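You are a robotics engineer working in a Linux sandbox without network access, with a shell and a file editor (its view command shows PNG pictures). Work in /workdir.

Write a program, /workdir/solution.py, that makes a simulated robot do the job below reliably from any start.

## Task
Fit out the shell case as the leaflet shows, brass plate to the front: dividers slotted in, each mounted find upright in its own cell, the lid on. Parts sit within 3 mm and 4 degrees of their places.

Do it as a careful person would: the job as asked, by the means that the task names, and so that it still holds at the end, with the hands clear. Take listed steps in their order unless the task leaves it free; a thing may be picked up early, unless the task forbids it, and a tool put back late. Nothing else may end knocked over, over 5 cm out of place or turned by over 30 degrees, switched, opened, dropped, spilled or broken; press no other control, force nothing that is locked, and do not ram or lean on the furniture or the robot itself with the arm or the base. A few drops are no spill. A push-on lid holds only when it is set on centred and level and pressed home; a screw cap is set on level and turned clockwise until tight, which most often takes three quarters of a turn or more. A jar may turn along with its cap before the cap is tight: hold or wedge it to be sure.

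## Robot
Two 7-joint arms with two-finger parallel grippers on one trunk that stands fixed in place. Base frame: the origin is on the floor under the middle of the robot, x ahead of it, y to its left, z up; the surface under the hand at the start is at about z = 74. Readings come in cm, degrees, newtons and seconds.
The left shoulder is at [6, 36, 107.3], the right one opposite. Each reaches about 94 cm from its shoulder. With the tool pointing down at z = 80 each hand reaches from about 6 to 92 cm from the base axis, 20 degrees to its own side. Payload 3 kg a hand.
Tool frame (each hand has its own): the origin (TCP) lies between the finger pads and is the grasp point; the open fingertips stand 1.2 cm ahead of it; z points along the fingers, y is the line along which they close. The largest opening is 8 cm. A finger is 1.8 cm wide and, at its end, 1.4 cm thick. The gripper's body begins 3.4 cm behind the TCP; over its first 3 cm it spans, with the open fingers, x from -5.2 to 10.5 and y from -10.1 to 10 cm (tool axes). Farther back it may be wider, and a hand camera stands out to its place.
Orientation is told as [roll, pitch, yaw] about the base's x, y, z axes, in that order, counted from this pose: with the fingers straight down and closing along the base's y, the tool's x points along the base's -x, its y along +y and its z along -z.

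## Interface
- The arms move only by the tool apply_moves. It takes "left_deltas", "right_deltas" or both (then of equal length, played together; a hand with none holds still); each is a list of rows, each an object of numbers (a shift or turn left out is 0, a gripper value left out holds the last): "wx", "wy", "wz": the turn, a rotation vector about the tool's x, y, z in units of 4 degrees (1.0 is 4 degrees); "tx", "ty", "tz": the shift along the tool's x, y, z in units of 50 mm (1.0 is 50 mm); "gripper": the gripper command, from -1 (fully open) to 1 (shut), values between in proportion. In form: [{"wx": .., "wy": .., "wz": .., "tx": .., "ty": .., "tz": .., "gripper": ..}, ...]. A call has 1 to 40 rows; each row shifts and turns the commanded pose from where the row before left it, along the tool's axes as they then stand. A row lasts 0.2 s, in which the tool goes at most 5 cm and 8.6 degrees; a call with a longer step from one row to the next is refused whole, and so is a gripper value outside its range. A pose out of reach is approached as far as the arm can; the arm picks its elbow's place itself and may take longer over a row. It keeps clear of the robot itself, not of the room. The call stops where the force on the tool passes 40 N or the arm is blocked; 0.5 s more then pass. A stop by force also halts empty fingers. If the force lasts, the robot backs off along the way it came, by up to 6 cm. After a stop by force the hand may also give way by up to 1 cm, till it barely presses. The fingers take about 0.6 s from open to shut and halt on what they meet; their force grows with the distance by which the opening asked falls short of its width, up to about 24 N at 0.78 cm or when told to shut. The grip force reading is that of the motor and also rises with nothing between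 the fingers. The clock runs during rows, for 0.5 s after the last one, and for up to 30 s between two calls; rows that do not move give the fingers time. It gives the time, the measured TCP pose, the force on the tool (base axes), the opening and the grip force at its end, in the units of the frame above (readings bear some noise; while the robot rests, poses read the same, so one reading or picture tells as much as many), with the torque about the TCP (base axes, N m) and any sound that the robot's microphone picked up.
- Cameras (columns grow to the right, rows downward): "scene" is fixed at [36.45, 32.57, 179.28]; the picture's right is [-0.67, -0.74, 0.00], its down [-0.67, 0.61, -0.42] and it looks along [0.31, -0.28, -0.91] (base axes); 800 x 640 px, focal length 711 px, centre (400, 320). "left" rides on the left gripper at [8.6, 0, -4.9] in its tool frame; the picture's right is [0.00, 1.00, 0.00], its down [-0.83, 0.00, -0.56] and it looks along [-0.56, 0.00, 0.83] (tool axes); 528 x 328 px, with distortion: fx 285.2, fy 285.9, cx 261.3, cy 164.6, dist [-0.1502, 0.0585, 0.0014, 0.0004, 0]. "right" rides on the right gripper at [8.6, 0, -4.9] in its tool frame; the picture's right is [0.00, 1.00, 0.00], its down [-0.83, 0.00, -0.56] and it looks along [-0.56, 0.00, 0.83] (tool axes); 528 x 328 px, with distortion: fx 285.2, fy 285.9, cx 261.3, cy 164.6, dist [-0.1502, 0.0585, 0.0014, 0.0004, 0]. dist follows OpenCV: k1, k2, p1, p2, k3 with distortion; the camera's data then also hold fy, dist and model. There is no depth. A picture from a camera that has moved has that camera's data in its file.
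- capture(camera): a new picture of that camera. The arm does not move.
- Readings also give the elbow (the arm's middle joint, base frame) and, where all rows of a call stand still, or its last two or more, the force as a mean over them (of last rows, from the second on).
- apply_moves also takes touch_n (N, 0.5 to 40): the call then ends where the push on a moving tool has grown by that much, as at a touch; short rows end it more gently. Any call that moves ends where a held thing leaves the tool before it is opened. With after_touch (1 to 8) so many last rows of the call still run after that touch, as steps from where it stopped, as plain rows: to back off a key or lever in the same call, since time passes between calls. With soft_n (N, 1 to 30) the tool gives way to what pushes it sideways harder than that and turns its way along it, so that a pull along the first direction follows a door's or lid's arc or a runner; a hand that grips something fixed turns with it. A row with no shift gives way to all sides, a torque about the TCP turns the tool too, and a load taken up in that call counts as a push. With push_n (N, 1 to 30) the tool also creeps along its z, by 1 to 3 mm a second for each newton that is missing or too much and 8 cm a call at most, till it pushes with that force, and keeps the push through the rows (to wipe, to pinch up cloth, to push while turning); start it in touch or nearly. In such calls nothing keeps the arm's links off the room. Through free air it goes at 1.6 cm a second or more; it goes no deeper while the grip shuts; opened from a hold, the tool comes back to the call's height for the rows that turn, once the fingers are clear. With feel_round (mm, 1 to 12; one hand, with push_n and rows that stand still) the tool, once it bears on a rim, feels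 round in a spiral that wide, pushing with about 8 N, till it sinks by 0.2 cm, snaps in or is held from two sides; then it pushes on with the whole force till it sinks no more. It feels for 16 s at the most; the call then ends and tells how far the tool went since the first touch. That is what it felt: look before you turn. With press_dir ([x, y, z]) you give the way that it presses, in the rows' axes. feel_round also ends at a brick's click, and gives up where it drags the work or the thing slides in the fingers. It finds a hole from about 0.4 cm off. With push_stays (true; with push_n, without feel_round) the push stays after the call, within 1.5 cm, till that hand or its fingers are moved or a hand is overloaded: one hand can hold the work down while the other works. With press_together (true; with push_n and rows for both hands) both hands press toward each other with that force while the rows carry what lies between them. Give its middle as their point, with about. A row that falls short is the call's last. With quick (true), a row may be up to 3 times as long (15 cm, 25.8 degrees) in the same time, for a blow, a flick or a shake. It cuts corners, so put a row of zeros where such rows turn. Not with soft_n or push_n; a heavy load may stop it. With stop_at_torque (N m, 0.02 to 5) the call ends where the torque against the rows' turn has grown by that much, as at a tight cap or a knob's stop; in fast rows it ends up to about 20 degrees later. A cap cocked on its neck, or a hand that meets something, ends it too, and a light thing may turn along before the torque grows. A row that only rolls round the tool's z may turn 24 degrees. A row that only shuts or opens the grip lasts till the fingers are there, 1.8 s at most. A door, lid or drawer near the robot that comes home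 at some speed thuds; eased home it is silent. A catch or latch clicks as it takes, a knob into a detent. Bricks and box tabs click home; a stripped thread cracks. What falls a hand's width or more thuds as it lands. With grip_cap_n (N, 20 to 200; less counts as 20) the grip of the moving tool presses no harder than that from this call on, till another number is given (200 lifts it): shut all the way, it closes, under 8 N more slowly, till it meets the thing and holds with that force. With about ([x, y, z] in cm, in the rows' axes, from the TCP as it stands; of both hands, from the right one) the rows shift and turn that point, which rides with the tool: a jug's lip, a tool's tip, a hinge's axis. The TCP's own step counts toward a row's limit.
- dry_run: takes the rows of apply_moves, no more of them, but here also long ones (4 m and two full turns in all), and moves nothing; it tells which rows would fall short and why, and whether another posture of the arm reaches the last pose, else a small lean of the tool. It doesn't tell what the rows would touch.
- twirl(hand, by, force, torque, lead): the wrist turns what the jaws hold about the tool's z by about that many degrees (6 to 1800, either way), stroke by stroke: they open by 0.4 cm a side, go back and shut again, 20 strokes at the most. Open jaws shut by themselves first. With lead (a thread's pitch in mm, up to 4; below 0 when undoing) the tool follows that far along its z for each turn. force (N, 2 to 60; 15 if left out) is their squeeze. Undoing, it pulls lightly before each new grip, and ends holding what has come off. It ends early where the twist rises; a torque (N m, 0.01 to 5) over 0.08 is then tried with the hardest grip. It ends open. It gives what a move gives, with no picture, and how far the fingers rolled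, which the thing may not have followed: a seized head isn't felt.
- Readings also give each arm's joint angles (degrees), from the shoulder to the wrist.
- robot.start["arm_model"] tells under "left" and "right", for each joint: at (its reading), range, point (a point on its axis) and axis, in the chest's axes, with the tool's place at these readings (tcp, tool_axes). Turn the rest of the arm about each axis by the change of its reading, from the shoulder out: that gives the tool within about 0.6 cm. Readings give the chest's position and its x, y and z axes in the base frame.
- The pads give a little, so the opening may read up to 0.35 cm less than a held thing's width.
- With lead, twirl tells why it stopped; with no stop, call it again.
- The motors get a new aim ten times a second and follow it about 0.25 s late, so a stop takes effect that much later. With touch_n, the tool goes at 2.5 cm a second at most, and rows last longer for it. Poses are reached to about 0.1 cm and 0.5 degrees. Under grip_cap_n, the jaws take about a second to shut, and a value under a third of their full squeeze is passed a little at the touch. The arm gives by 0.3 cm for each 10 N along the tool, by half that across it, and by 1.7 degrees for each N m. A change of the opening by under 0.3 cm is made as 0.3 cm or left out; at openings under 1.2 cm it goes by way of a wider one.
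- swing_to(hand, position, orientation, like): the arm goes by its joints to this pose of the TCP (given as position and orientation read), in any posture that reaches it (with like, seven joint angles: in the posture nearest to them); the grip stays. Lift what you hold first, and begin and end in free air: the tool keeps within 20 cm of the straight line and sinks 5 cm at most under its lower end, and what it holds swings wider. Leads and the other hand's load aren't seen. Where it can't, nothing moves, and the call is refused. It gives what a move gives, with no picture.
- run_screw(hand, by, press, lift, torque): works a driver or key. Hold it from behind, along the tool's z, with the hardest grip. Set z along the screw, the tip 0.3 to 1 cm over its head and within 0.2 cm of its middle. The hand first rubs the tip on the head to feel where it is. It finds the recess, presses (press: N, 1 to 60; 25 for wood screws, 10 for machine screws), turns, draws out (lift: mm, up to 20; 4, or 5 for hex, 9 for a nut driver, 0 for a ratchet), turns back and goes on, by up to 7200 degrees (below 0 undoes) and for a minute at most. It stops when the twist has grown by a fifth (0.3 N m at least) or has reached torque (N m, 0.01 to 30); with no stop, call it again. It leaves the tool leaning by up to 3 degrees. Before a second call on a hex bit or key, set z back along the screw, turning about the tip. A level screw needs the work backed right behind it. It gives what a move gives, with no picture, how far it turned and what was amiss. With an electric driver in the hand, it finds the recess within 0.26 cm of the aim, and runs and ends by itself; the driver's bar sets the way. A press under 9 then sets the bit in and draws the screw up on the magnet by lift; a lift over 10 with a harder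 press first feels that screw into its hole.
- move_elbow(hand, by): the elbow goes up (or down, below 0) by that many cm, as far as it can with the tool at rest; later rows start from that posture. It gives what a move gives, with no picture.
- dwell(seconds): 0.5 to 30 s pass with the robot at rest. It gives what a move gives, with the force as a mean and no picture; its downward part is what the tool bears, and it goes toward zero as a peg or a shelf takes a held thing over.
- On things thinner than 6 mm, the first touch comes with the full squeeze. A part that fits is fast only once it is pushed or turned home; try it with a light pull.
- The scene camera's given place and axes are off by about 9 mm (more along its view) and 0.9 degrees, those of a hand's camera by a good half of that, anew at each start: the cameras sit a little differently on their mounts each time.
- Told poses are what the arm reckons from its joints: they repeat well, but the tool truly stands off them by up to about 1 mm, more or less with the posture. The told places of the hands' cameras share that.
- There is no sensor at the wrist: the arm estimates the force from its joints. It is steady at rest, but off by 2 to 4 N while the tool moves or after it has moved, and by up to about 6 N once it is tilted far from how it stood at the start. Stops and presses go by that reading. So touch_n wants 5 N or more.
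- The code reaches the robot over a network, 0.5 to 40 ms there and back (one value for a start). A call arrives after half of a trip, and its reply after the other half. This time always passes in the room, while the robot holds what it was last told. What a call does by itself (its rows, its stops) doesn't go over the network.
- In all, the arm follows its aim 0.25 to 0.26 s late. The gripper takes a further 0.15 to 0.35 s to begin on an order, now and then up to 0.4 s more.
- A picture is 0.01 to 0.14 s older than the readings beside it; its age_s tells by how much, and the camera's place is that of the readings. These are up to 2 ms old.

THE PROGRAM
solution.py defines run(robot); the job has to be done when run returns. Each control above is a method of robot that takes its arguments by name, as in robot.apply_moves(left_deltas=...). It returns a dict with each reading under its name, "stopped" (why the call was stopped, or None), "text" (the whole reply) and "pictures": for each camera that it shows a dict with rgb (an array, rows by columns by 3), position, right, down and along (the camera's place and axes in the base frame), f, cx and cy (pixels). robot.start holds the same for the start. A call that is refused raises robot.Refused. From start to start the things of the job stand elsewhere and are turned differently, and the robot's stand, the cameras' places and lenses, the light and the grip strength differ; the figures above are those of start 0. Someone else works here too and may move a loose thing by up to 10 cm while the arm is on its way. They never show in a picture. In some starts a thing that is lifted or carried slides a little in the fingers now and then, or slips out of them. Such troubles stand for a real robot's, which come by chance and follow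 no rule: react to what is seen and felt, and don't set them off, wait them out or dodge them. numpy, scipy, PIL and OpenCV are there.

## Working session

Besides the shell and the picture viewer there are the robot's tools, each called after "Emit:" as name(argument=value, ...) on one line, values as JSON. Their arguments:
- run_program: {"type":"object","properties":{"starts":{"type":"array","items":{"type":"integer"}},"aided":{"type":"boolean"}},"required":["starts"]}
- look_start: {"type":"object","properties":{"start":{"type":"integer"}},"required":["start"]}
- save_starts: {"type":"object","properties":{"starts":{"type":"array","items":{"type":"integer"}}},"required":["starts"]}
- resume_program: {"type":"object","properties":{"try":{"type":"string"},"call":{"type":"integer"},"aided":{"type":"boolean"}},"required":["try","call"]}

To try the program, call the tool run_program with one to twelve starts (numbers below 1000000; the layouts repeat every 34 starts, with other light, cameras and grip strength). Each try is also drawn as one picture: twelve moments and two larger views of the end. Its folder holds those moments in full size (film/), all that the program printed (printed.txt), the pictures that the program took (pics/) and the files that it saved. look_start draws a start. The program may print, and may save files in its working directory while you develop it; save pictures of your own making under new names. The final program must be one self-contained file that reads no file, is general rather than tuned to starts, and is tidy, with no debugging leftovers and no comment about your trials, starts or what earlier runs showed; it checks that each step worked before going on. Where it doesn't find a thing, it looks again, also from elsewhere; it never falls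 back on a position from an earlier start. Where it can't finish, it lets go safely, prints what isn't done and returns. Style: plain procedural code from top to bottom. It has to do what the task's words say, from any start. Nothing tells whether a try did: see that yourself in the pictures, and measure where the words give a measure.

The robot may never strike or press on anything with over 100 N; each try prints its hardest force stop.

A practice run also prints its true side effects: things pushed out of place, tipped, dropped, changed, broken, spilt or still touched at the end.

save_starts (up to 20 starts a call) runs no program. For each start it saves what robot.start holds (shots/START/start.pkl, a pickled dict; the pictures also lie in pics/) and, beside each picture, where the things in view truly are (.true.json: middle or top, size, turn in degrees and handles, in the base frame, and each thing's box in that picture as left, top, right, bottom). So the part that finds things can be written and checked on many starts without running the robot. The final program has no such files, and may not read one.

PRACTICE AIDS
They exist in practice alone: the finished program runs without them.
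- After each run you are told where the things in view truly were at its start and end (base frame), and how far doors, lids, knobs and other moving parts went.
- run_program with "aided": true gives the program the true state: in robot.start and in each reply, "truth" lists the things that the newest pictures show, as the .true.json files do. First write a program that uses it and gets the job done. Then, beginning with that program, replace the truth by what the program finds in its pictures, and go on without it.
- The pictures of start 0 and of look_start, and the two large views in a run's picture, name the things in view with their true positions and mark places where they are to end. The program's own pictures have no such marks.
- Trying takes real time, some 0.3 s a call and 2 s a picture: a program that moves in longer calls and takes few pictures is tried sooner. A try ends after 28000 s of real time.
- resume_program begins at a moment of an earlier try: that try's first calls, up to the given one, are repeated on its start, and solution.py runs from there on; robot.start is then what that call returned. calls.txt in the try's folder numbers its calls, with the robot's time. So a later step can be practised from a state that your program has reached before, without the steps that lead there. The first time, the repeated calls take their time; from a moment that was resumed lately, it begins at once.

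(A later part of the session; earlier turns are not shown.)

View /workdir/v/m0.png

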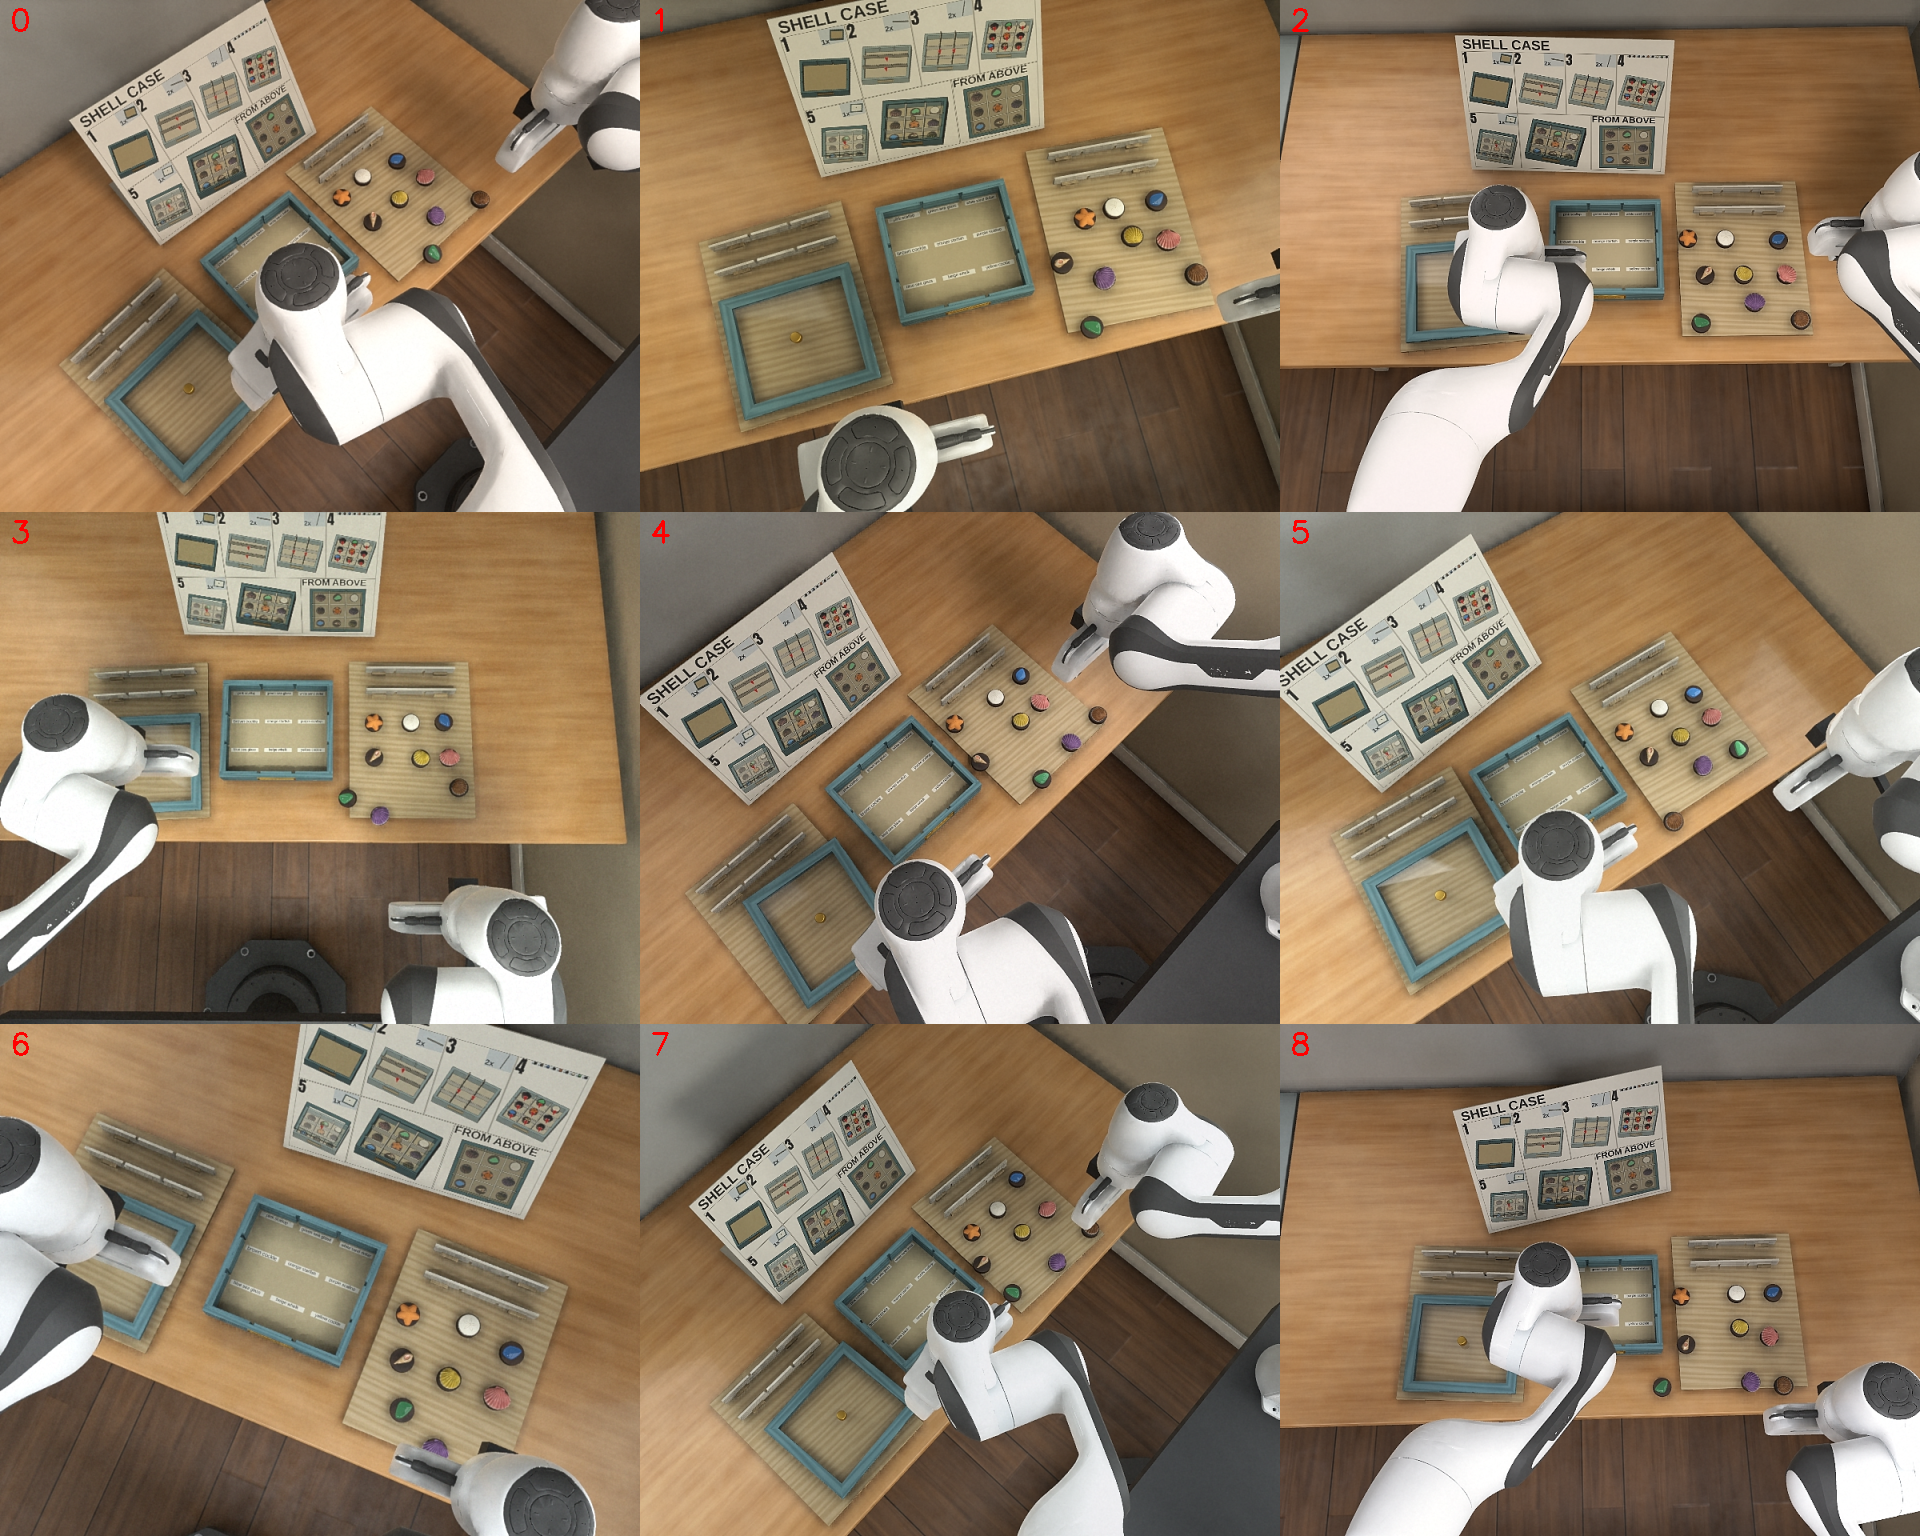

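View /workdir/v/m1.png

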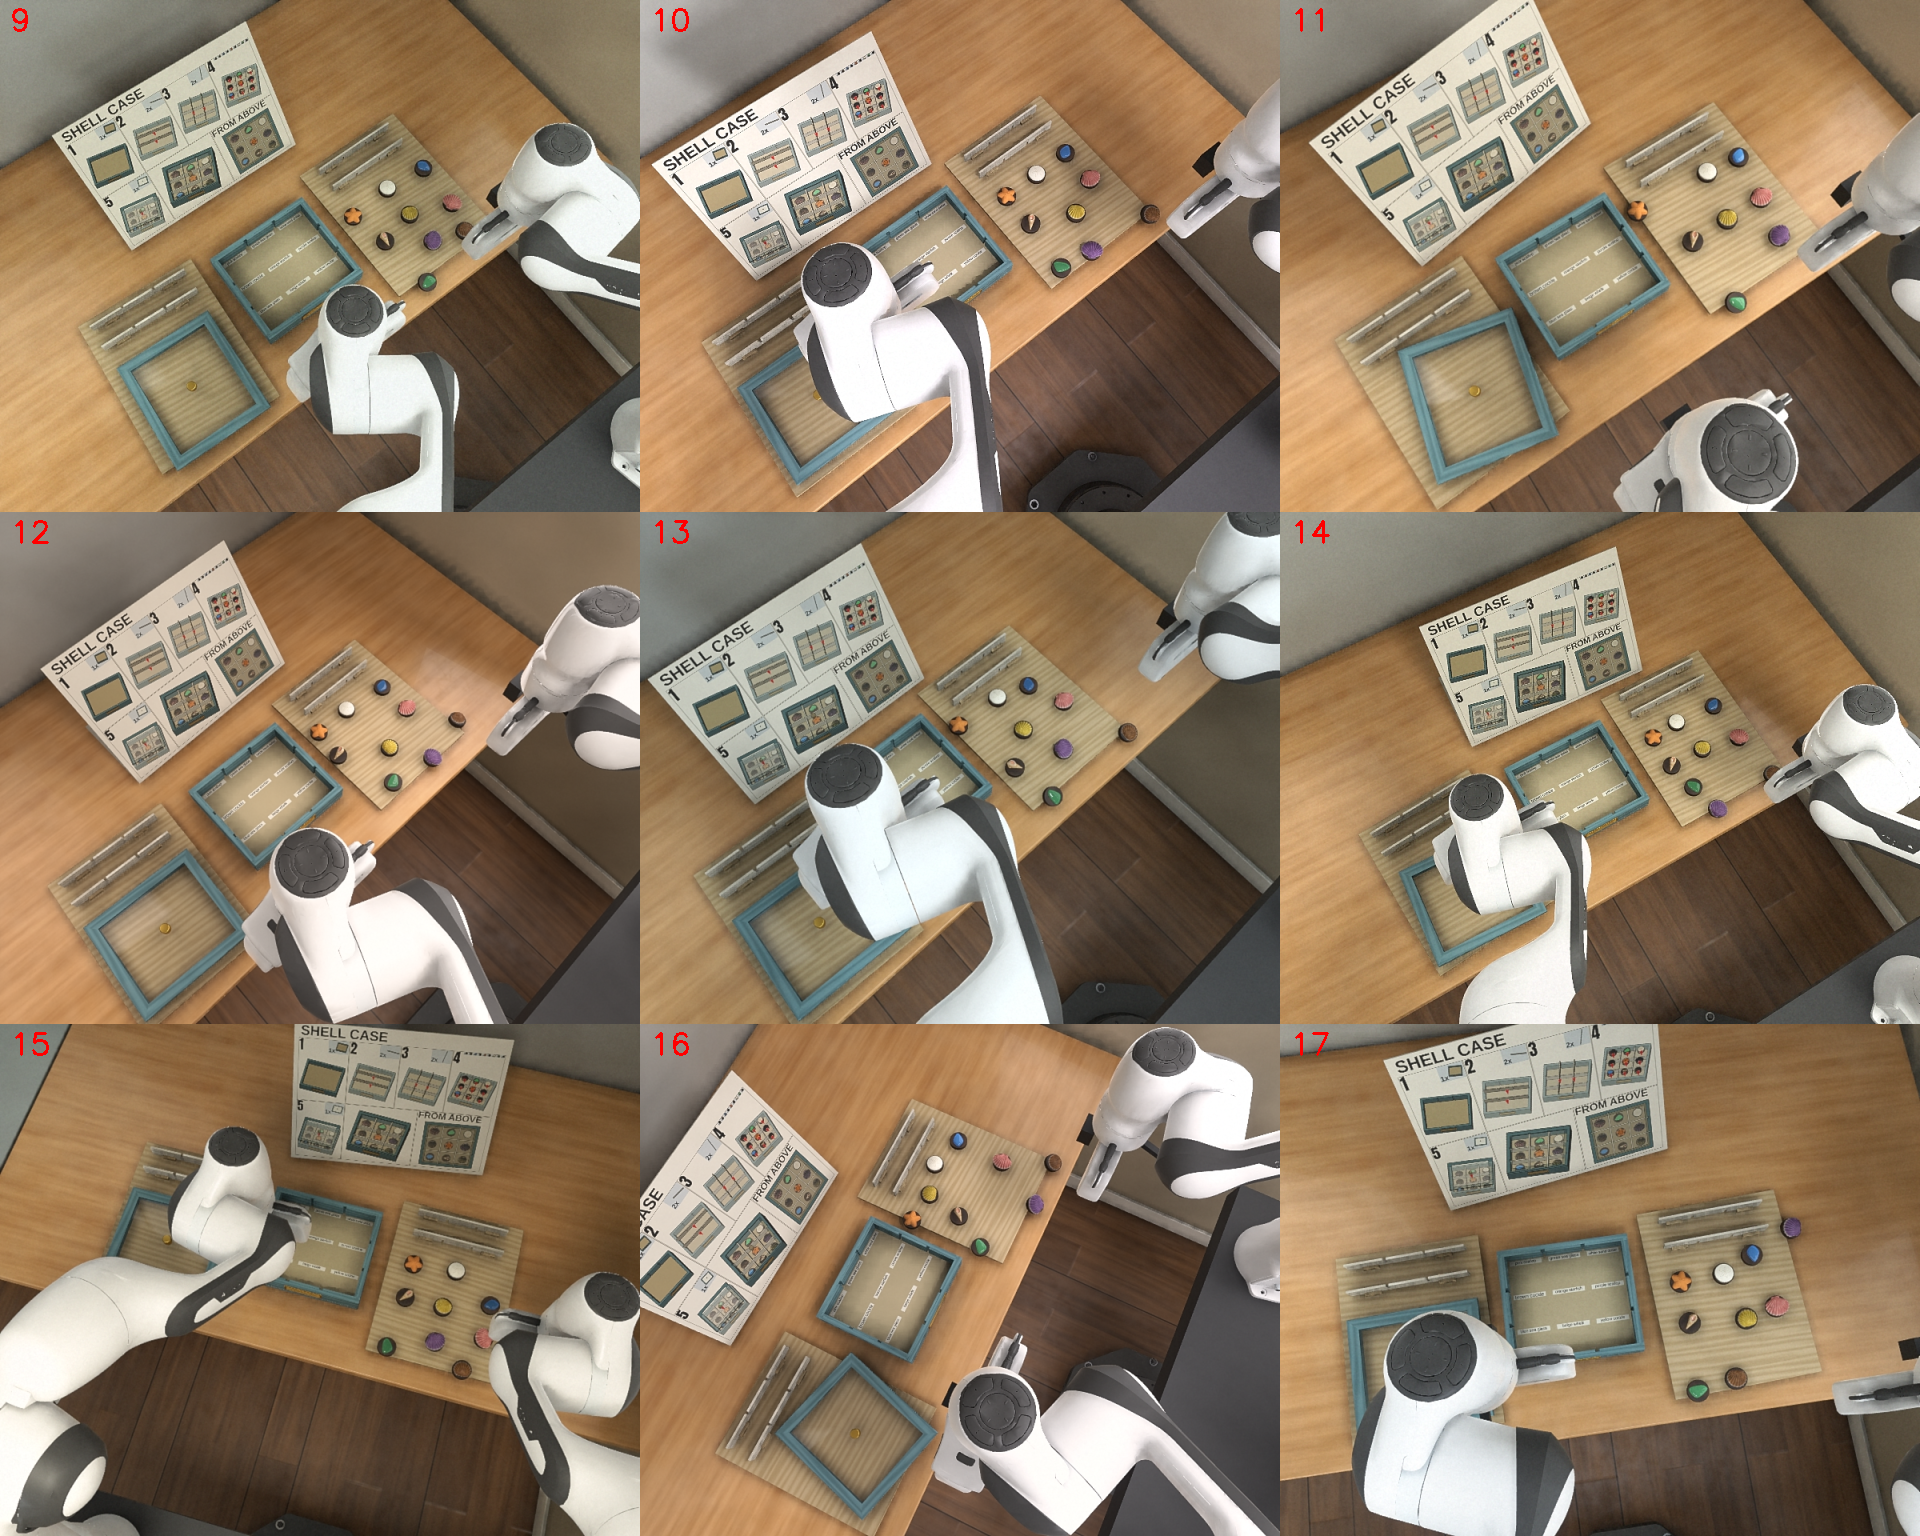

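```bash
cd /workdir; cat > tr.py <<'E'
import json,pickle,numpy as np
def truth(s):
    out={}
    for c in ('scene','left','right'):
        for x in json.load(open(f'shots/{s}/pics/000_{c}.true.json'))['things']:
            out[(x['name'],tuple(x['centre']))]=x
    return list(out.values())
def start(s): return pickle.load(open(f'shots/{s}/start.pkl','rb'))
E
python3 -c "
from tr import *
for s in range(35):
    t=truth(s); d=start(s)
    g=lambda n:[x for x in t if x['name']==n]
    f=lambda n:' '.join('(%.1f %.1f y%d t%d)'%(x['centre'][0],x['centre'][1],x['yaw'],x['tilt']) for x in g(n))
    print(s,'case',f('shell case'),'lid',f('glazed case lid'),'L',f('long divider'),'S',f('short divider'))
    fs=[x for x in t if 'mounted' in x['name'] and 'board' not in x['name']]
    print('     n',len(fs),'xmin %.1f'%min(x['centre'][0] for x in fs),'tilted/low',[(x['name'].split()[1],x['tilt'],x['foot_top_z'][0]) for x in fs if x['tilt']>0 or x['foot_top_z'][0]<74.7], 'mind %.1f'%min(np.hypot(*(np.array(a['centre'][:2])-b['centre'][:2])) for a in fs for b in fs if a is not b), set(x['name'] for x in t if not any(k in x['name'] for k in ('mounted','divider','case'))), d['left_position'],d['right_position'])
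"
```

```text
0 case (73.8 9.5 y-90 t0) lid (66.2 37.4 y-84 t0) L (81.1 39.0 y-84 t0) (85.9 39.5 y-84 t0) S (82.6 -18.5 y-90 t0) (87.4 -18.5 y-90 t0)
     n 9 xmin 55.1 tilted/low [('green', 21, 73.7)] mind 6.6 set() [51.15, 22.05, 105.35] [52.01, -27.77, 103.19]
1 case  lid (70.5 33.3 y-86 t0) L (85.4 34.3 y-86 t0) (90.2 34.6 y-86 t0) S (86.7 -25.4 y-93 t0) (91.5 -25.7 y-93 t0)
     n 9 xmin 60.5 tilted/low [] mind 5.6 set() [48.92, 17.46, 107.27] [55.79, -33.5, 102.5]
2 case (73.8 14.5 y-90 t0) lid (66.1 43.5 y-85 t0) L (81.0 44.9 y-85 t0) (85.8 45.3 y-85 t0) S (82.6 -13.5 y-90 t0) (87.4 -13.5 y-90 t0)
     n 9 xmin 58.2 tilted/low [] mind 6.1 set() [58.07, 27.69, 103.79] [60.65, -26.41, 107.13]
3 case (73.8 -5.5 y-90 t0) lid (66.7 22.0 y-87 t0) L (81.7 22.8 y-87 t0) (86.5 23.1 y-87 t0) S (82.6 -33.5 y-90 t0) (87.4 -33.5 y-90 t0)
     n 9 xmin 56.1 tilted/low [('green', 24, 73.8)] mind 5.9 set() [60.95, 13.89, 100.54] [39.08, -34.41, 103.24]
4 case (73.8 4.5 y-90 t0) lid (65.8 32.1 y-7 t0) L (80.6 35.2 y-90 t0) (85.4 35.2 y-90 t0) S (82.6 -23.5 y-90 t0) (87.4 -23.5 y-90 t0)
     n 9 xmin 56.4 tilted/low [] mind 6.1 set() [49.19, 18.82, 105.07] [62.43, -30.79, 101.76]
5 case (73.8 4.5 y-90 t0) lid (66.7 31.5 y-91 t0) L (81.7 31.4 y-91 t0) (86.5 31.3 y-91 t0) S (82.6 -23.5 y-90 t0) (87.4 -23.5 y-90 t0)
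     n 9 xmin 54.8 tilted/low [('brown', 18, 73.9)] mind 6.2 set() [53.03, 11.17, 99.74] [45.42, -25.98, 107.14]
6 case  lid (66.2 35.1 y-91 t0) L (81.2 34.8 y-91 t0) (86.0 34.7 y-91 t0) S (82.6 -23.5 y-90 t0) (87.4 -23.5 y-90 t0)
     n 9 xmin 56.3 tilted/low [] mind 7.4 set() [62.68, 22.67, 107.62] [53.65, -26.49, 102.1]
7 case (73.8 4.5 y-90 t0) lid (66.6 30.8 y-86 t0) L (81.0 34.0 y-90 t0) (85.8 34.0 y-90 t0) S (81.0 -23.9 y-94 t0) (85.7 -24.2 y-94 t0)
     n 9 xmin 56.3 tilted/low [] mind 7.5 set() [51.01, 13.81, 106.51] [52.95, -26.9, 104.55]
8 case (73.8 4.5 y-90 t0) lid (66.6 34.1 y-93 t0) L (81.6 33.3 y-93 t0) (86.4 33.1 y-93 t0) S (82.6 -23.5 y-90 t0) (87.4 -23.5 y-90 t0)
     n 9 xmin 55.9 tilted/low [('green', 0, 74.0)] mind 6.4 set() [62.09, 12.45, 103.45] [43.41, -28.24, 108.25]
9 case (73.8 -0.5 y-90 t0) lid (65.3 27.9 y178 t0) L (81.7 27.1 y-93 t0) (86.5 26.8 y-93 t0) S (82.6 -28.5 y-90 t0) (87.4 -28.5 y-90 t0)
     n 9 xmin 54.6 tilted/low [('green', 17, 73.9)] mind 6.7 set() [48.21, 5.35, 101.97] [49.13, -29.18, 103.7]
10 case (73.8 -0.5 y-90 t0) lid (66.2 30.5 y-91 t0) L (81.2 30.3 y-91 t0) (86.0 30.2 y-91 t0) S (82.6 -28.5 y-90 t0) (87.4 -28.5 y-90 t0)
     n 9 xmin 55.1 tilted/low [('brown', 22, 73.7)] mind 7.0 set() [63.74, 14.71, 100.75] [47.89, -33.87, 105.76]
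11 case  lid (66.5 25.3 y168 t0) L (81.5 28.2 y-87 t0) (86.3 28.5 y-87 t0) S (82.6 -28.5 y-90 t0) (87.4 -28.5 y-90 t0)
     n 9 xmin 54.9 tilted/low [('green', 19, 73.8), ('brown', 16, 73.9)] mind 6.9 set() [40.78, 4.91, 106.35] [51.67, -29.7, 104.17]
12 case (78.8 4.5 y-90 t0) lid (71.1 35.2 y-92 t0) L (86.1 34.6 y-92 t0) (90.9 34.4 y-92 t0) S (87.6 -23.5 y-90 t0) (92.4 -23.5 y-90 t0)
     n 9 xmin 61.4 tilted/low [('brown', 18, 73.9)] mind 6.8 set() [51.74, 16.45, 101.8] [50.39, -29.2, 101.73]
13 case (73.8 4.5 y-90 t0) lid (65.0 31.5 y-92 t0) L (80.0 31.0 y-92 t0) (84.8 30.9 y-92 t0) S (82.6 -23.5 y-90 t0) (87.4 -23.5 y-90 t0)
     n 9 xmin 54.8 tilted/low [('green', 23, 73.8), ('brown', 19, 73.9)] mind 7.1 set() [59.85, 18.31, 102.02] [54.9, -38.66, 99.17]
14 case (73.8 -0.5 y-90 t0) lid (64.9 28.1 y-92 t0) L (81.4 29.7 y-86 t0) (86.1 30.1 y-86 t0) S (82.6 -28.5 y-90 t0) (87.4 -28.5 y-90 t0)
     n 9 xmin 55.2 tilted/low [('purple', 24, 73.6)] mind 6.3 set() [61.78, 19.9, 100.96] [47.35, -32.66, 100.81]
15 case (73.8 14.5 y-90 t0) lid (66.7 44.6 y-89 t0) L (81.7 44.7 y-89 t0) (86.5 44.8 y-89 t0) S (82.6 -13.5 y-90 t0) (87.4 -13.5 y-90 t0)
     n 9 xmin 56.7 tilted/low [] mind 7.2 set() [64.77, 23.07, 100.5] [56.94, -28.66, 100.36]
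16 case (73.8 4.5 y-90 t0) lid (67.1 32.2 y-16 t0) L (82.4 34.2 y-91 t0) (87.2 34.1 y-91 t0) S (82.6 -23.5 y-90 t0) (87.4 -23.5 y-90 t0)
     n 9 xmin 54.8 tilted/low [('brown', 22, 73.7), ('purple', 18, 73.8)] mind 6.7 set() [48.93, 19.1, 105.43] [47.52, -27.61, 99.02]
17 case (73.8 4.5 y-90 t0) lid (66.2 31.7 y-88 t0) L (81.2 32.3 y-88 t0) (86.0 32.5 y-88 t0) S (81.9 -22.9 y-87 t0) (86.7 -22.7 y-87 t0)
     n 9 xmin 55.5 tilted/low [('purple', 17, 73.7)] mind 5.7 set() [60.48, 14.09, 105.85] [52.22, -34.05, 108.02]
18 case (73.8 9.5 y-90 t0) lid (65.8 34.8 y-4 t0) L (81.4 37.6 y-92 t0) (86.2 37.4 y-92 t0) S (82.6 -18.5 y-90 t0) (87.4 -18.5 y-90 t0)
     n 9 xmin 57.0 tilted/low [('brown', 17, 73.9)] mind 6.0 set() [57.17, 19.6, 108.43] [59.29, -34.8, 102.66]
19 case  lid (65.5 32.9 y-87 t0) L (80.5 33.8 y-87 t0) (85.2 34.1 y-87 t0) S (82.6 -23.5 y-90 t0) (87.4 -23.5 y-90 t0)
     n 9 xmin 54.8 tilted/low [('brown', 19, 73.9)] mind 5.7 set() [63.71, 21.18, 104.52] [58.7, -33.91, 100.41]
20 case (73.8 4.5 y-90 t0) lid (66.2 28.8 y-3 t0) L (80.9 32.5 y-92 t0) (85.7 32.3 y-92 t0) S (82.6 -23.5 y-90 t0) (87.4 -23.5 y-90 t0)
     n 9 xmin 55.1 tilted/low [('green', 21, 73.8)] mind 6.3 set() [50.92, 14.4, 103.94] [55.43, -25.84, 107.16]
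21 case (73.8 4.5 y-90 t0) lid (65.6 33.3 y-94 t0) L (80.5 32.4 y-94 t0) (85.3 32.1 y-94 t0) S (82.6 -23.5 y-90 t0) (87.4 -23.5 y-90 t0)
     n 9 xmin 54.6 tilted/low [('green', 17, 73.8), ('brown', 19, 73.9)] mind 5.4 set() [66.43, 15.96, 103.43] [45.08, -28.62, 102.27]
22 case (73.8 4.5 y-90 t0) lid (68.2 30.8 y77 t0) L (82.6 32.5 y-90 t0) (87.4 32.5 y-90 t0) S (82.6 -23.5 y-90 t0) (87.4 -23.5 y-90 t0)
     n 9 xmin 54.7 tilted/low [('green', 17, 73.9)] mind 6.5 set() [52.3, 14.67, 107.53] [46.41, -32.19, 100.44]
23 case (73.8 -0.5 y-90 t0) lid (67.3 27.5 y84 t0) L (80.2 28.7 y-92 t0) (85.0 28.5 y-92 t0) S (82.6 -28.5 y-90 t0) (87.4 -28.5 y-90 t0)
     n 9 xmin 56.0 tilted/low [] mind 6.5 set() [67.31, 13.82, 99.86] [59.25, -35.19, 100.2]
24 case (73.8 4.5 y-90 t0) lid (64.9 31.5 y163 t0) L (80.3 33.1 y-90 t0) (85.1 33.0 y-90 t0) S (82.6 -23.5 y-90 t0) (87.4 -23.5 y-90 t0)
     n 9 xmin 56.9 tilted/low [] mind 7.2 set() [64.72, 17.24, 103.55] [49.37, -22.77, 99.79]
25 case (73.8 9.5 y-90 t0) lid (66.3 38.2 y-90 t0) L (81.3 38.3 y-90 t0) (86.1 38.3 y-90 t0) S (82.6 -18.5 y-90 t0) (87.4 -18.5 y-90 t0)
     n 9 xmin 60.4 tilted/low [('brown', 19, 73.7)] mind 5.3 set() [51.97, 13.9, 103.19] [57.24, -31.16, 107.66]
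26 case (73.8 4.5 y-90 t0) lid (66.9 31.6 y-93 t0) L (81.9 30.8 y-93 t0) (86.7 30.6 y-93 t0) S (82.6 -23.5 y-90 t0) (87.4 -23.5 y-90 t0)
     n 9 xmin 54.6 tilted/low [('green', 22, 73.7), ('brown', 17, 73.8)] mind 6.5 set() [52.06, 18.35, 108.27] [44.48, -29.13, 105.74]
27 case (73.8 4.5 y-90 t0) lid (67.0 32.6 y-89 t0) L (82.0 32.7 y-89 t0) (86.8 32.7 y-89 t0) S (82.6 -23.5 y-90 t0) (87.4 -23.5 y-90 t0)
     n 9 xmin 54.7 tilted/low [('green', 17, 73.8)] mind 6.5 set() [51.59, 13.51, 106.6] [57.79, -27.73, 104.93]
28 case (73.8 4.5 y-90 t0) lid (66.6 32.6 y-95 t0) L (81.5 31.3 y-95 t0) (86.3 30.9 y-95 t0) S (82.6 -23.5 y-90 t0) (87.4 -23.5 y-90 t0)
     n 9 xmin 57.4 tilted/low [('green', 23, 73.9), ('brown', 18, 73.9)] mind 5.8 set() [58.46, 15.44, 99.68] [54.16, -24.72, 104.07]
29 case  lid (66.5 29.3 y-91 t0) L (81.5 29.1 y-91 t0) (86.3 29.1 y-91 t0) S (82.6 -28.5 y-90 t0) (87.4 -28.5 y-90 t0)
     n 9 xmin 56.5 tilted/low [] mind 6.5 set() [40.81, 4.71, 107.02] [43.38, -29.96, 106.64]
30 case (73.8 14.5 y-90 t0) lid (66.0 43.3 y-95 t0) L (81.0 41.9 y-95 t0) (85.7 41.5 y-95 t0) S (82.6 -13.5 y-90 t0) (87.4 -13.5 y-90 t0)
     n 9 xmin 55.0 tilted/low [('purple', 21, 73.8)] mind 6.6 set() [52.76, 28.38, 108.68] [56.4, -26.49, 99.62]
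31 case (73.8 9.5 y-90 t0) lid (66.1 40.3 y-95 t0) L (81.1 38.9 y-95 t0) (85.9 38.4 y-95 t0) S (82.6 -18.5 y-90 t0) (87.4 -18.5 y-90 t0)
     n 9 xmin 56.0 tilted/low [] mind 5.9 set() [51.37, 14.42, 103.04] [46.0, -26.46, 102.93]
32 case (78.8 9.5 y-90 t0) lid (71.1 38.1 y-88 t0) L (86.1 38.6 y-88 t0) (90.9 38.8 y-88 t0) S (87.0 -18.5 y-91 t0) (91.8 -18.5 y-91 t0)
     n 9 xmin 59.5 tilted/low [('brown', 24, 73.7)] mind 7.0 set() [57.03, 17.37, 104.71] [46.27, -23.83, 104.02]
33 case (73.8 4.5 y-90 t0) lid (66.4 32.6 y-85 t0) L (81.3 33.9 y-85 t0) (86.1 34.3 y-85 t0) S (82.6 -23.5 y-90 t0) (87.4 -23.5 y-90 t0)
     n 9 xmin 56.0 tilted/low [('brown', 24, 73.8)] mind 5.9 set() [63.75, 19.15, 107.31] [44.77, -28.07, 100.9]
34 case (73.8 9.5 y-90 t0) lid (66.2 37.4 y-84 t0) L (81.1 39.0 y-84 t0) (85.9 39.5 y-84 t0) S (82.6 -18.5 y-90 t0) (87.4 -18.5 y-90 t0)
     n 9 xmin 55.1 tilted/low [('green', 21, 73.7)] mind 6.6 set() [53.61, 20.36, 107.88] [60.26, -29.97, 98.74]
```

Emit:
look_start(start=1)

```text
time: 0.0
left_position: [48.92, 17.46, 107.27]
left_orientation: [0.0, 0.0, 0.0]
left_wrist_force: [0.0, 0.0, 0.0]
left_wrist_torque: [0.0, 0.0, 0.0]
left_finger_gap: 8.0
left_grasp_force: 0.1
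left_joint angles: [15.3, -13.8, 7.7, 133.5, 2.1, 60.2, 21.7]
left_elbow: [6.09, 34.78, 139.9]
right_position: [55.79, -33.5, 102.5]
right_orientation: [0.0, 0.0, 0.0]
right_wrist_force: [0.0, 0.0, 0.0]
right_wrist_torque: [0.0, 0.0, 0.0]
right_finger_gap: 8.0
right_grasp_force: 0.1
right_joint angles: [0.4, -5.2, 2.5, 131.9, 0.3, 53.3, 2.7]
right_elbow: [11.31, -35.6, 139.48]
chest position: [0.01, 0.0, 107.3]
chest axes: [[1.0, 0.0, 0.0], [0.0, 1.0, 0.0], [0.0, 0.0, 1.0]]
pictures: runs/003_start1/pics/000_scene.png, runs/003_start1/pics/000_right.png, runs/003_start1/pics/000_left.png
```

View /workdir/runs/003_start1/pics/000_scene.png

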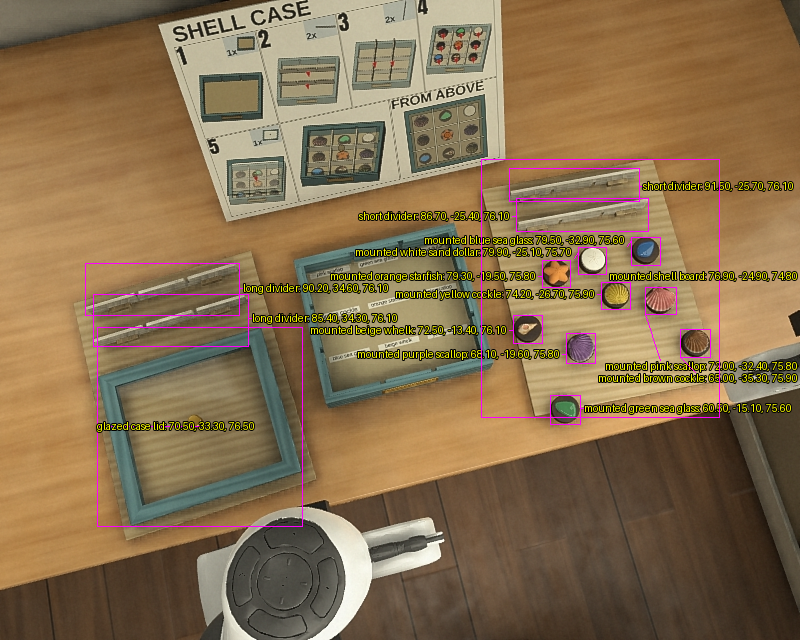

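```bash
cd /workdir; cat > lib0.py <<'E'
import numpy as np, cv2, pickle
from scipy.spatial.transform import Rotation as Rot
R0=np.diag([-1.,1,-1])
def ori(roll=0,pitch=0,yaw=0): return Rot.from_euler('xyz',[roll,pitch,yaw],degrees=True).as_matrix()@R0
def rz(a): return Rot.from_euler('z',a,degrees=True).as_matrix()
def look(yaw,tilt): return rz(yaw)@ori(0,tilt,0)
S={}
def pose(h): return np.array(S['r'][h+'_position']),ori(*S['r'][h+'_orientation'])
def rows_to(p0,Ra,p1,Rb,step=4.0,turn=8.0,grip=None):
    rv=Rot.from_matrix(Ra.T@Rb).as_rotvec(degrees=True)
    n=int(max(1,np.ceil(np.linalg.norm(p1-p0)/step),np.ceil(np.linalg.norm(rv)/turn)))
    out=[];R=Ra.copy()
    for i in range(n):
        t=R.T@(p1-p0)/n/5; w=rv/n/4
        r=dict(tx=t[0],ty=t[1],tz=t[2],wx=w[0],wy=w[1],wz=w[2]); r={k:float(v) for k,v in r.items()}
        if grip is not None: r['gripper']=grip
        out.append(r); R=R@Rot.from_rotvec(rv/n,degrees=True).as_matrix()
    return out
def go(robot,h,p,R,step=4.0,turn=8.0,grip=None,quiet=False,**kw):
    p0,Ra=pose(h); p=np.array(p,float)
    rows=rows_to(p0,Ra,p,R,step,turn,grip)
    for i in range(0,len(rows),40):
        S['r']=robot.apply_moves(**{h+'_deltas':rows[i:i+40]},**kw)
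        if S['r']['stopped']: break
    q,Rq=pose(h)
    if not quiet: print(h,'go',p.round(2),'err',(q-p).round(2),Rot.from_matrix(R.T@Rq).as_rotvec(degrees=True).round(2),'F',S['r'][h+'_wrist_force'],'q',S['r'][h+'_joint angles'],S['r']['stopped'],'t',S['r']['time'])
def snap(robot,c,name):
    r=robot.capture(camera=c); 
    d=dict(r); d['last']={k:v for k,v in S['r'].items() if k!='pictures'}
    pickle.dump(d,open(name+'.pkl','wb'))
    cv2.imwrite(name+'.png',r['pictures'][c]['rgb'][:,:,::-1])
    return r
E
cat > e1.py <<'E'
def run(robot):
    S['r']=robot.start
    print(robot.start.get('truth'))
    go(robot,'left',[62,20,100],look(0,0))
    print(S['r']['text']); print(S['r'].keys())
    go(robot,'left',[72,9.5,95],look(0,0)); r=snap(robot,'left','case_a'); print(r['text']); print(r.keys())
    go(robot,'left',[68,9.5,95],look(0,30)); snap(robot,'left','case_b')
    go(robot,'left',[72,9.5,85],look(0,0)); snap(robot,'left','case_c')
    go(robot,'left',[70,16,85],look(-90,0)); snap(robot,'left','case_d')
    go(robot,'left',[70,4,84],look(-90,0)); snap(robot,'left','case_e')
    go(robot,'left',[62,9.5,84],look(0,0)); snap(robot,'left','case_f')
    go(robot,'left',[70,20,100],look(0,0))
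    go(robot,'left',[86,4,100],look(0,-40)); snap(robot,'left','leaf_a')
    go(robot,'left',[75,30,100],look(0,0))
    go(robot,'left',[78,39,84],look(0,0)); snap(robot,'left','long_a')
    go(robot,'left',[78,45,81],look(0,0)); snap(robot,'left','long_b')
    go(robot,'left',[78,45,88],look(0,0))
    go(robot,'left',[81,44,82],look(-90,0)); snap(robot,'left','long_c')
    go(robot,'left',[81,44,88],look(-90,0))
    go(robot,'left',[64,37,84],look(0,0)); snap(robot,'left','lid_a')
    go(robot,'left',[52,30,80],look(0,0)); snap(robot,'left','lid_b')
    go(robot,'left',[55,30,100],look(0,0))
    go(robot,'right',[64,-18,92],look(0,0)); snap(robot,'right','finds_a')
    go(robot,'right',[66,-18,82],look(0,0)); snap(robot,'right','finds_b')
    go(robot,'right',[79,-18,82],look(0,0)); snap(robot,'right','short_a')
    go(robot,'right',[54,-14,81],look(0,0)); snap(robot,'right','finds_c')
    go(robot,'right',[55,-18,100],look(0,0))
    go(robot,'left',[55,14,100],look(0,0))
    go(robot,'right',[55,-14,100],look(0,0))
    go(robot,'right',[55,-14,100],look(90,-50)); snap(robot,'right','hand_a')
    go(robot,'left',[55,14,100],look(-90,0),grip=0.0); snap(robot,'right','hand_b')
    snap(robot,'scene','scene_a')
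E
cat lib0.py e1.py > solution.py
```

```text
(no output)
```

Emit:
run_program(starts=[0], aided=true)

```text
start 0: the program ran to its end; ended at 51 s after 46 calls; force stops 0; side effects: none; picture: runs/004_start0/film.png
truly, at the start (base frame, cm): long divider middle [81.1, 39.0, 76.1], turned -84.0 degrees; short divider middle [82.6, -18.5, 76.1], turned -90.0 degrees; long divider middle [85.9, 39.5, 76.1], turned -84.0 degrees; short divider middle [87.4, -18.5, 76.1], turned -90.0 degrees; mounted pink scallop middle [68.3, -26.3, 75.8], turned -90.0 degrees; mounted green sea glass middle [55.1, -14.5, 75.4], turned -27.0 degrees; mounted white sand dollar middle [77.3, -16.6, 75.7], turned 2.0 degrees; mounted brown cockle middle [56.9, -30.8, 75.9], turned 47.0 degrees; mounted orange starfish middle [76.7, -10.0, 75.8], turned -107.0 degrees; mounted purple scallop middle [60.4, -21.1, 75.8], turned -44.0 degrees; mounted blue sea glass middle [75.2, -24.9, 75.6], turned -112.0 degrees; mounted beige whelk middle [68.3, -10.7, 76.1], turned -44.0 degrees; mounted yellow cockle middle [68.3, -18.5, 75.9], turned -113.0 degrees; glazed case lid middle [66.2, 37.4, 76.5], turned -84.0 degrees; mounted shell board middle [72.8, -18.5, 74.8], turned -90.0 degrees; shell case middle [73.8, 9.5, 76.3], turned -90.0 degrees
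truly, at the end (base frame, cm): long divider middle [81.1, 39.0, 76.1], turned -84.0 degrees; short divider middle [82.6, -18.5, 76.1], turned -90.0 degrees; long divider middle [85.9, 39.5, 76.1], turned -84.0 degrees; short divider middle [87.4, -18.5, 76.1], turned -90.0 degrees; mounted pink scallop middle [68.3, -26.3, 75.8], turned -90.0 degrees; mounted green sea glass middle [55.1, -14.5, 75.4], turned -27.0 degrees; mounted white sand dollar middle [77.3, -16.6, 75.7], turned 2.0 degrees; mounted brown cockle middle [56.9, -30.8, 75.9], turned 47.0 degrees; mounted orange starfish middle [76.7, -10.0, 75.8], turned -107.0 degrees; mounted purple scallop middle [60.4, -21.1, 75.8], turned -44.0 degrees; mounted blue sea glass middle [75.2, -24.9, 75.6], turned -112.0 degrees; mounted beige whelk middle [68.3, -10.7, 76.1], turned -44.0 degrees; mounted yellow cockle middle [68.3, -18.5, 75.9], turned -113.0 degrees; glazed case lid middle [66.2, 37.4, 76.5], turned -84.0 degrees; shell case middle [73.8, 9.5, 76.3], turned -90.0 degrees; mounted shell board middle [72.8, -18.5, 74.8], turned -90.0 degrees
 err [ 0.1  -0.01 -0.22] [ 0.1 -0.5  0.4] F [1.1, -1.6, 0.8] q [2.1, 29.0, 3.6, 88.7, -1.9, 61.8, 5.7] None t 19.3
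left go [78. 39. 84.] err [-0.07  0.   -0.04] [ 0.1 -0.1 -0.1] F [1.2, -2.0, 0.1] q [-3.7, 46.3, 1.6, 84.0, -1.4, 49.6, -1.6] None t 21.6
left go [78. 45. 81.] err [ 0.02 -0.09  0.04] [ 0.2  0.1 -0. ] F [0.7, -0.9, 0.4] q [-8.0, 50.4, 1.2, 81.2, -0.9, 48.5, -6.7] None t 22.5
left go [78. 45. 88.] err [ 0.    0.05 -0.06] [-0.3  0.2  0. ] F [0.6, 0.8, -0.2] q [-7.8, 43.8, 0.9, 81.9, -1.2, 54.5, -6.4] None t 23.5
left go [81. 44. 82.] err [ 0.07 -0.02  0.13] [-0.1  0.1 -0.1] F [0.3, -1.4, 0.8] q [-16.9, 56.6, 16.0, 70.2, -16.3, 55.3, -88.4] None t 26.6
left go [81. 44. 88.] err [-0.08  0.01 -0.03] [-0.1  0.  -0.2] F [0.7, -1.0, 0.1] q [-17.6, 50.9, 16.9, 71.4, -15.1, 59.7, -88.8] None t 27.6
left go [64. 37. 84.] err [-0.02  0.1   0.07] [0.2 0.  0. ] F [1.3, 0.8, 0.2] q [-5.3, 25.7, 4.1, 120.8, -3.0, 33.6, 0.9] None t 30.5
left go [52. 30. 80.] err [-0.04  0.06  0.05] [ 0.1 -0.1  0.2] F [0.1, -0.6, 0.0] q [1.8, 18.4, 4.8, 143.6, -4.7, 17.9, 10.6] None t 31.9
left go [ 55.  30. 100.] err [ 0.12 -0.05 -0.09] [-0.2  0.3  0.2] F [-0.7, -0.5, -0.8] q [0.5, -3.5, 6.5, 134.1, 0.3, 49.8, 6.6] None t 34.4
right go [ 64. -18.  92.] err [ 0.01 -0.03 -0.01] [ 0.1  0.2 -0. ] F [0.9, -1.3, 2.3] q [9.8, 21.0, 7.8, 113.9, -4.0, 45.6, 19.9] None t 36.0
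right go [ 66. -18.  82.] err [ 0.02  0.1  -0.01] [0.  0.1 0. ] F [0.6, -1.0, 2.1] q [10.6, 34.4, 6.3, 109.5, -5.9, 36.4, 20.6] None t 37.1
right go [ 79. -18.  82.] err [-0.03 -0.06  0.13] [ 0.  -0.3  0. ] F [1.3, -0.9, 0.7] q [10.1, 54.5, 5.3, 72.1, -5.5, 53.3, 16.4] None t 38.5
right go [ 54. -14.  81.] err [-0.09 -0.05 -0.12] [ 0.  -0.3  0.1] F [0.8, -1.9, 1.5] q [17.3, 23.8, 6.6, 131.6, -6.6, 24.7, 29.4] None t 40.5
right go [ 55. -18. 100.] err [0.16 0.01 0.05] [-0.1  0.3  0. ] F [0.6, -0.4, 0.1] q [12.3, 0.8, 7.8, 128.5, 0.1, 50.9, 20.1] None t 42.0
left go [ 55.  14. 100.] err [0.01 0.02 0.01] [ 0.  -0.1  0. ] F [-0.8, 0.2, -0.4] q [9.1, 3.0, 15.2, 126.1, -1.1, 51.0, 24.9] None t 43.5
right go [ 55. -14. 100.] err [-0.07  0.07  0.04] [0.3 0.  0.1] F [0.9, -1.1, 1.5] q [14.5, 3.0, 9.9, 125.9, -1.0, 51.2, 25.1] None t 44.5
right go [ 55. -14. 100.] err [ 0.07 -0.07  0.02] [-0.11 -0.1  -0.51] F [-0.7, 0.9, -0.3] q [11.0, 2.9, 1.4, 132.4, 65.7, 55.2, -123.5] None t 47.6
left go [ 55.  14. 100.] err [ 0.03  0.05 -0.02] [ 0.2 -0.  -0.1] F [-0.4, -0.9, 0.0] q [7.0, 3.2, 17.3, 125.8, -1.1, 51.4, -65.0] None t 50.6
```

```bash
cd /workdir; ls runs/004_start0; head -c 5500 runs/004_start0/printed.txt | tail -c 2900; cat runs/004_start0/calls.txt | head -5; cat > mont.py <<'E'
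import sys,cv2,numpy as np
def mont(files,out,scale=1.8,cols=2):
    ims=[]
    for f in files:
        im=cv2.imread(f) if isinstance(f,str) else f
        im=cv2.resize(im,None,fx=scale,fy=scale,interpolation=cv2.INTER_CUBIC if scale>1 else cv2.INTER_AREA)
        if isinstance(f,str): cv2.putText(im,f.split('/')[-1][:-4],(5,20),0,0.6,(0,255,255),2)
        ims.append(im)
    h=max(i.shape[0] for i in ims); w=max(i.shape[1] for i in ims)
    ims=[cv2.copyMakeBorder(i,0,h-i.shape[0],0,w-i.shape[1],0) for i in ims]
    while len(ims)%cols: ims.append(np.zeros_like(ims[0]))
    cv2.imwrite(out,np.vstack([np.hstack(ims[i:i+cols]) for i in range(0,len(ims),cols)]))
if __name__=='__main__':
    d=sys.argv[1]; mont([f'{d}/{n}.png' for n in sys.argv[4:]],'v/a.png',float(sys.argv[2]),int(sys.argv[3]))
E
python3 mont.py runs/004_start0 1.8 2 case_a case_b case_c case_d case_e case_f
```

```text
calls.txt
case_a.pkl
case_a.png
case_b.pkl
case_b.png
case_c.pkl
case_c.png
case_d.pkl
case_d.png
case_e.pkl
case_e.png
case_f.pkl
case_f.png
film
film.png
finds_a.pkl
finds_a.png
finds_b.pkl
finds_b.png
finds_c.pkl
finds_c.png
hand_a.pkl
hand_a.png
hand_b.pkl
hand_b.png
leaf_a.pkl
leaf_a.png
lid_a.pkl
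lid_a.png
lid_b.pkl
lid_b.png
long_a.pkl
long_a.png
long_b.pkl
long_b.png
long_c.pkl
long_c.png
pics
printed.txt
scene_a.pkl
scene_a.png
short_a.pkl
short_a.png
solution.py
.0
left_joint angles: [9.9, 10.2, 6.2, 116.3, -1.4, 53.7, 16.9]
left_elbow: [19.3, 32.79, 136.91]
right_position: [51.98, -27.77, 103.2]
right_orientation: [0.0, 0.0, 0.0]
right_wrist_force: [1.1, -1.2, 0.9]
right_wrist_torque: [0.16, 0.19, 0.1]
right_finger_gap: 8.01
right_grasp_force: 0.1
right_joint angles: [5.1, -11.1, 4.9, 137.2, 1.1, 53.8, 9.3]
right_elbow: [7.91, -35.09, 139.91]
left joints allow a turn about the tool's z of: [230.0, -100.0]
chest position: [-0.04, 0.01, 107.29]
chest axes: [[1.0, 0.0, 0.0003], [0.0, 1.0, 0.0], [-0.0003, 0.0, 1.0]]
dict_keys(['stopped', 'text', 'time', 'left_position', 'left_orientation', 'left_wrist_force', 'left_wrist_torque', 'left_finger_gap', 'left_grasp_force', 'left_joint angles', 'left_elbow', 'right_position', 'right_orientation', 'right_wrist_force', 'right_wrist_torque', 'right_finger_gap', 'right_grasp_force', 'right_joint angles', 'right_elbow', "left joints allow a turn about the tool's z of", 'chest position', 'chest axes', 'truth', 'pictures'])
left go [72.   9.5 95. ] err [ 0.03  0.   -0.04] [-0.1  0.1  0. ] F [0.2, -0.4, 0.6] q [16.3, 36.0, 7.1, 84.8, -4.9, 59.7, 24.5] None t 2.7
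taken
dict_keys(['stopped', 'text', 'taken', 'truth', 'pictures'])
left go [68.   9.5 95. ] err [ 0.   -0.01  0.01] [ 0.1 -0.3  0. ] F [2.4, 0.9, 0.4] q [14.5, 52.5, 10.1, 54.5, 3.1, 101.0, 22.5] None t 4.1
left go [72.   9.5 85. ] err [ 0.   -0.07  0.09] [-0.1  0.3  0.1] F [-0.8, -0.2, 0.1] q [17.4, 44.0, 5.6, 86.5, -5.0, 50.1, 24.6] None t 5.4
left go [70. 16. 85.] err [-0.1   0.02 -0.16] [-0.5 -0.2  0.1] F [-0.3, -2.0, -0.4] q [-1.9, 39.3, 21.6, 99.0, -19.3, 44.8, -61.1] None t 8.5
left go [70.  4. 84.] err [ 0.14  0.15 -0.04] [ 0.3  0.2 -0.2] F [0.5, -0.3, 0.5] q [9.8, 48.2, 21.2, 84.2, -20.2, 51.7, -52.6] None t 9.9
left go [62.   9.5 84. ] err [-0.08 -0.11  0.  ] [-0.  -0.1 -0.2] F [1.4, -0.2, 0.5] q [20.1, 31.0, 5.5, 111.8, -4.7, 37.3, 28.8] None t 12.8
left go [ 70.  20. 100.] err [0.13 0.06 0.  ] [0. 0. 0.] F [0.5, -1.2, -0.1] q [10.6, 23.2, 3.8, 97.4, -1.7, 59.4, 15.0] None t 14.6
left go [ 86.   4. 100.] err [-0.07 -0.1   0.05] [0.06 0.5  0.08] F [-1.6, -0.7, -0.6] q [28.1, 48.7, -7.9, 68.9, -20.8, 27.7, 40.2] None t 16.3
left go [ 75.  30. 100.] err [ 0.1  -0.01 -0.22] [ 0.1 -0.5  0.4] F [1.1, -1.6, 0.8] q [2.1, 29.0, 3.6, 88.7, -1.9, 61.8, 5.7] None t 19.3
left go [78. 39. 84.] err [-0.07  0.   -0.04] [ 0.1 -0.1 -0.1] F [1.2, -2.0, 0.1] q [-3.7, 46.3, 1.6, 84.0, -1.4, 49.6, -1.6] None t 21.6
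left go [78. 45. 81.] err [ 0.02 -0.09  0.04] [ 0.2  0.1 -0. ] F [0.7, -0.9, 0.4] q [-8.0, 50.4, 1.2, 81.2, -0.9, 48.5, -6.7] None t 22.5
left go [78. 45. 88.] err [ 0.    0.05 -0.06] [-0.3  0.2  0. ] F [0.6, 0.8, -0.2] q [-7.8, 43.8, 0.9, 81.9, -1.2, 54.5, -6.4] None t 23.5
left go [81. 44. 82.] err [ 0.07 -0.02  0.13] [-0.1  0.1 -0.1] F [0.3, -1.4, 0.8] q [-16.9, 56.6, 16.0, 70.2, -16.3, 55.3, -88.4] None t 26.6
1 1.4 s apply_moves
2 2.7 s apply_moves
3 2.7 s capture
4 4.1 s apply_moves
5 4.1 s capture
```

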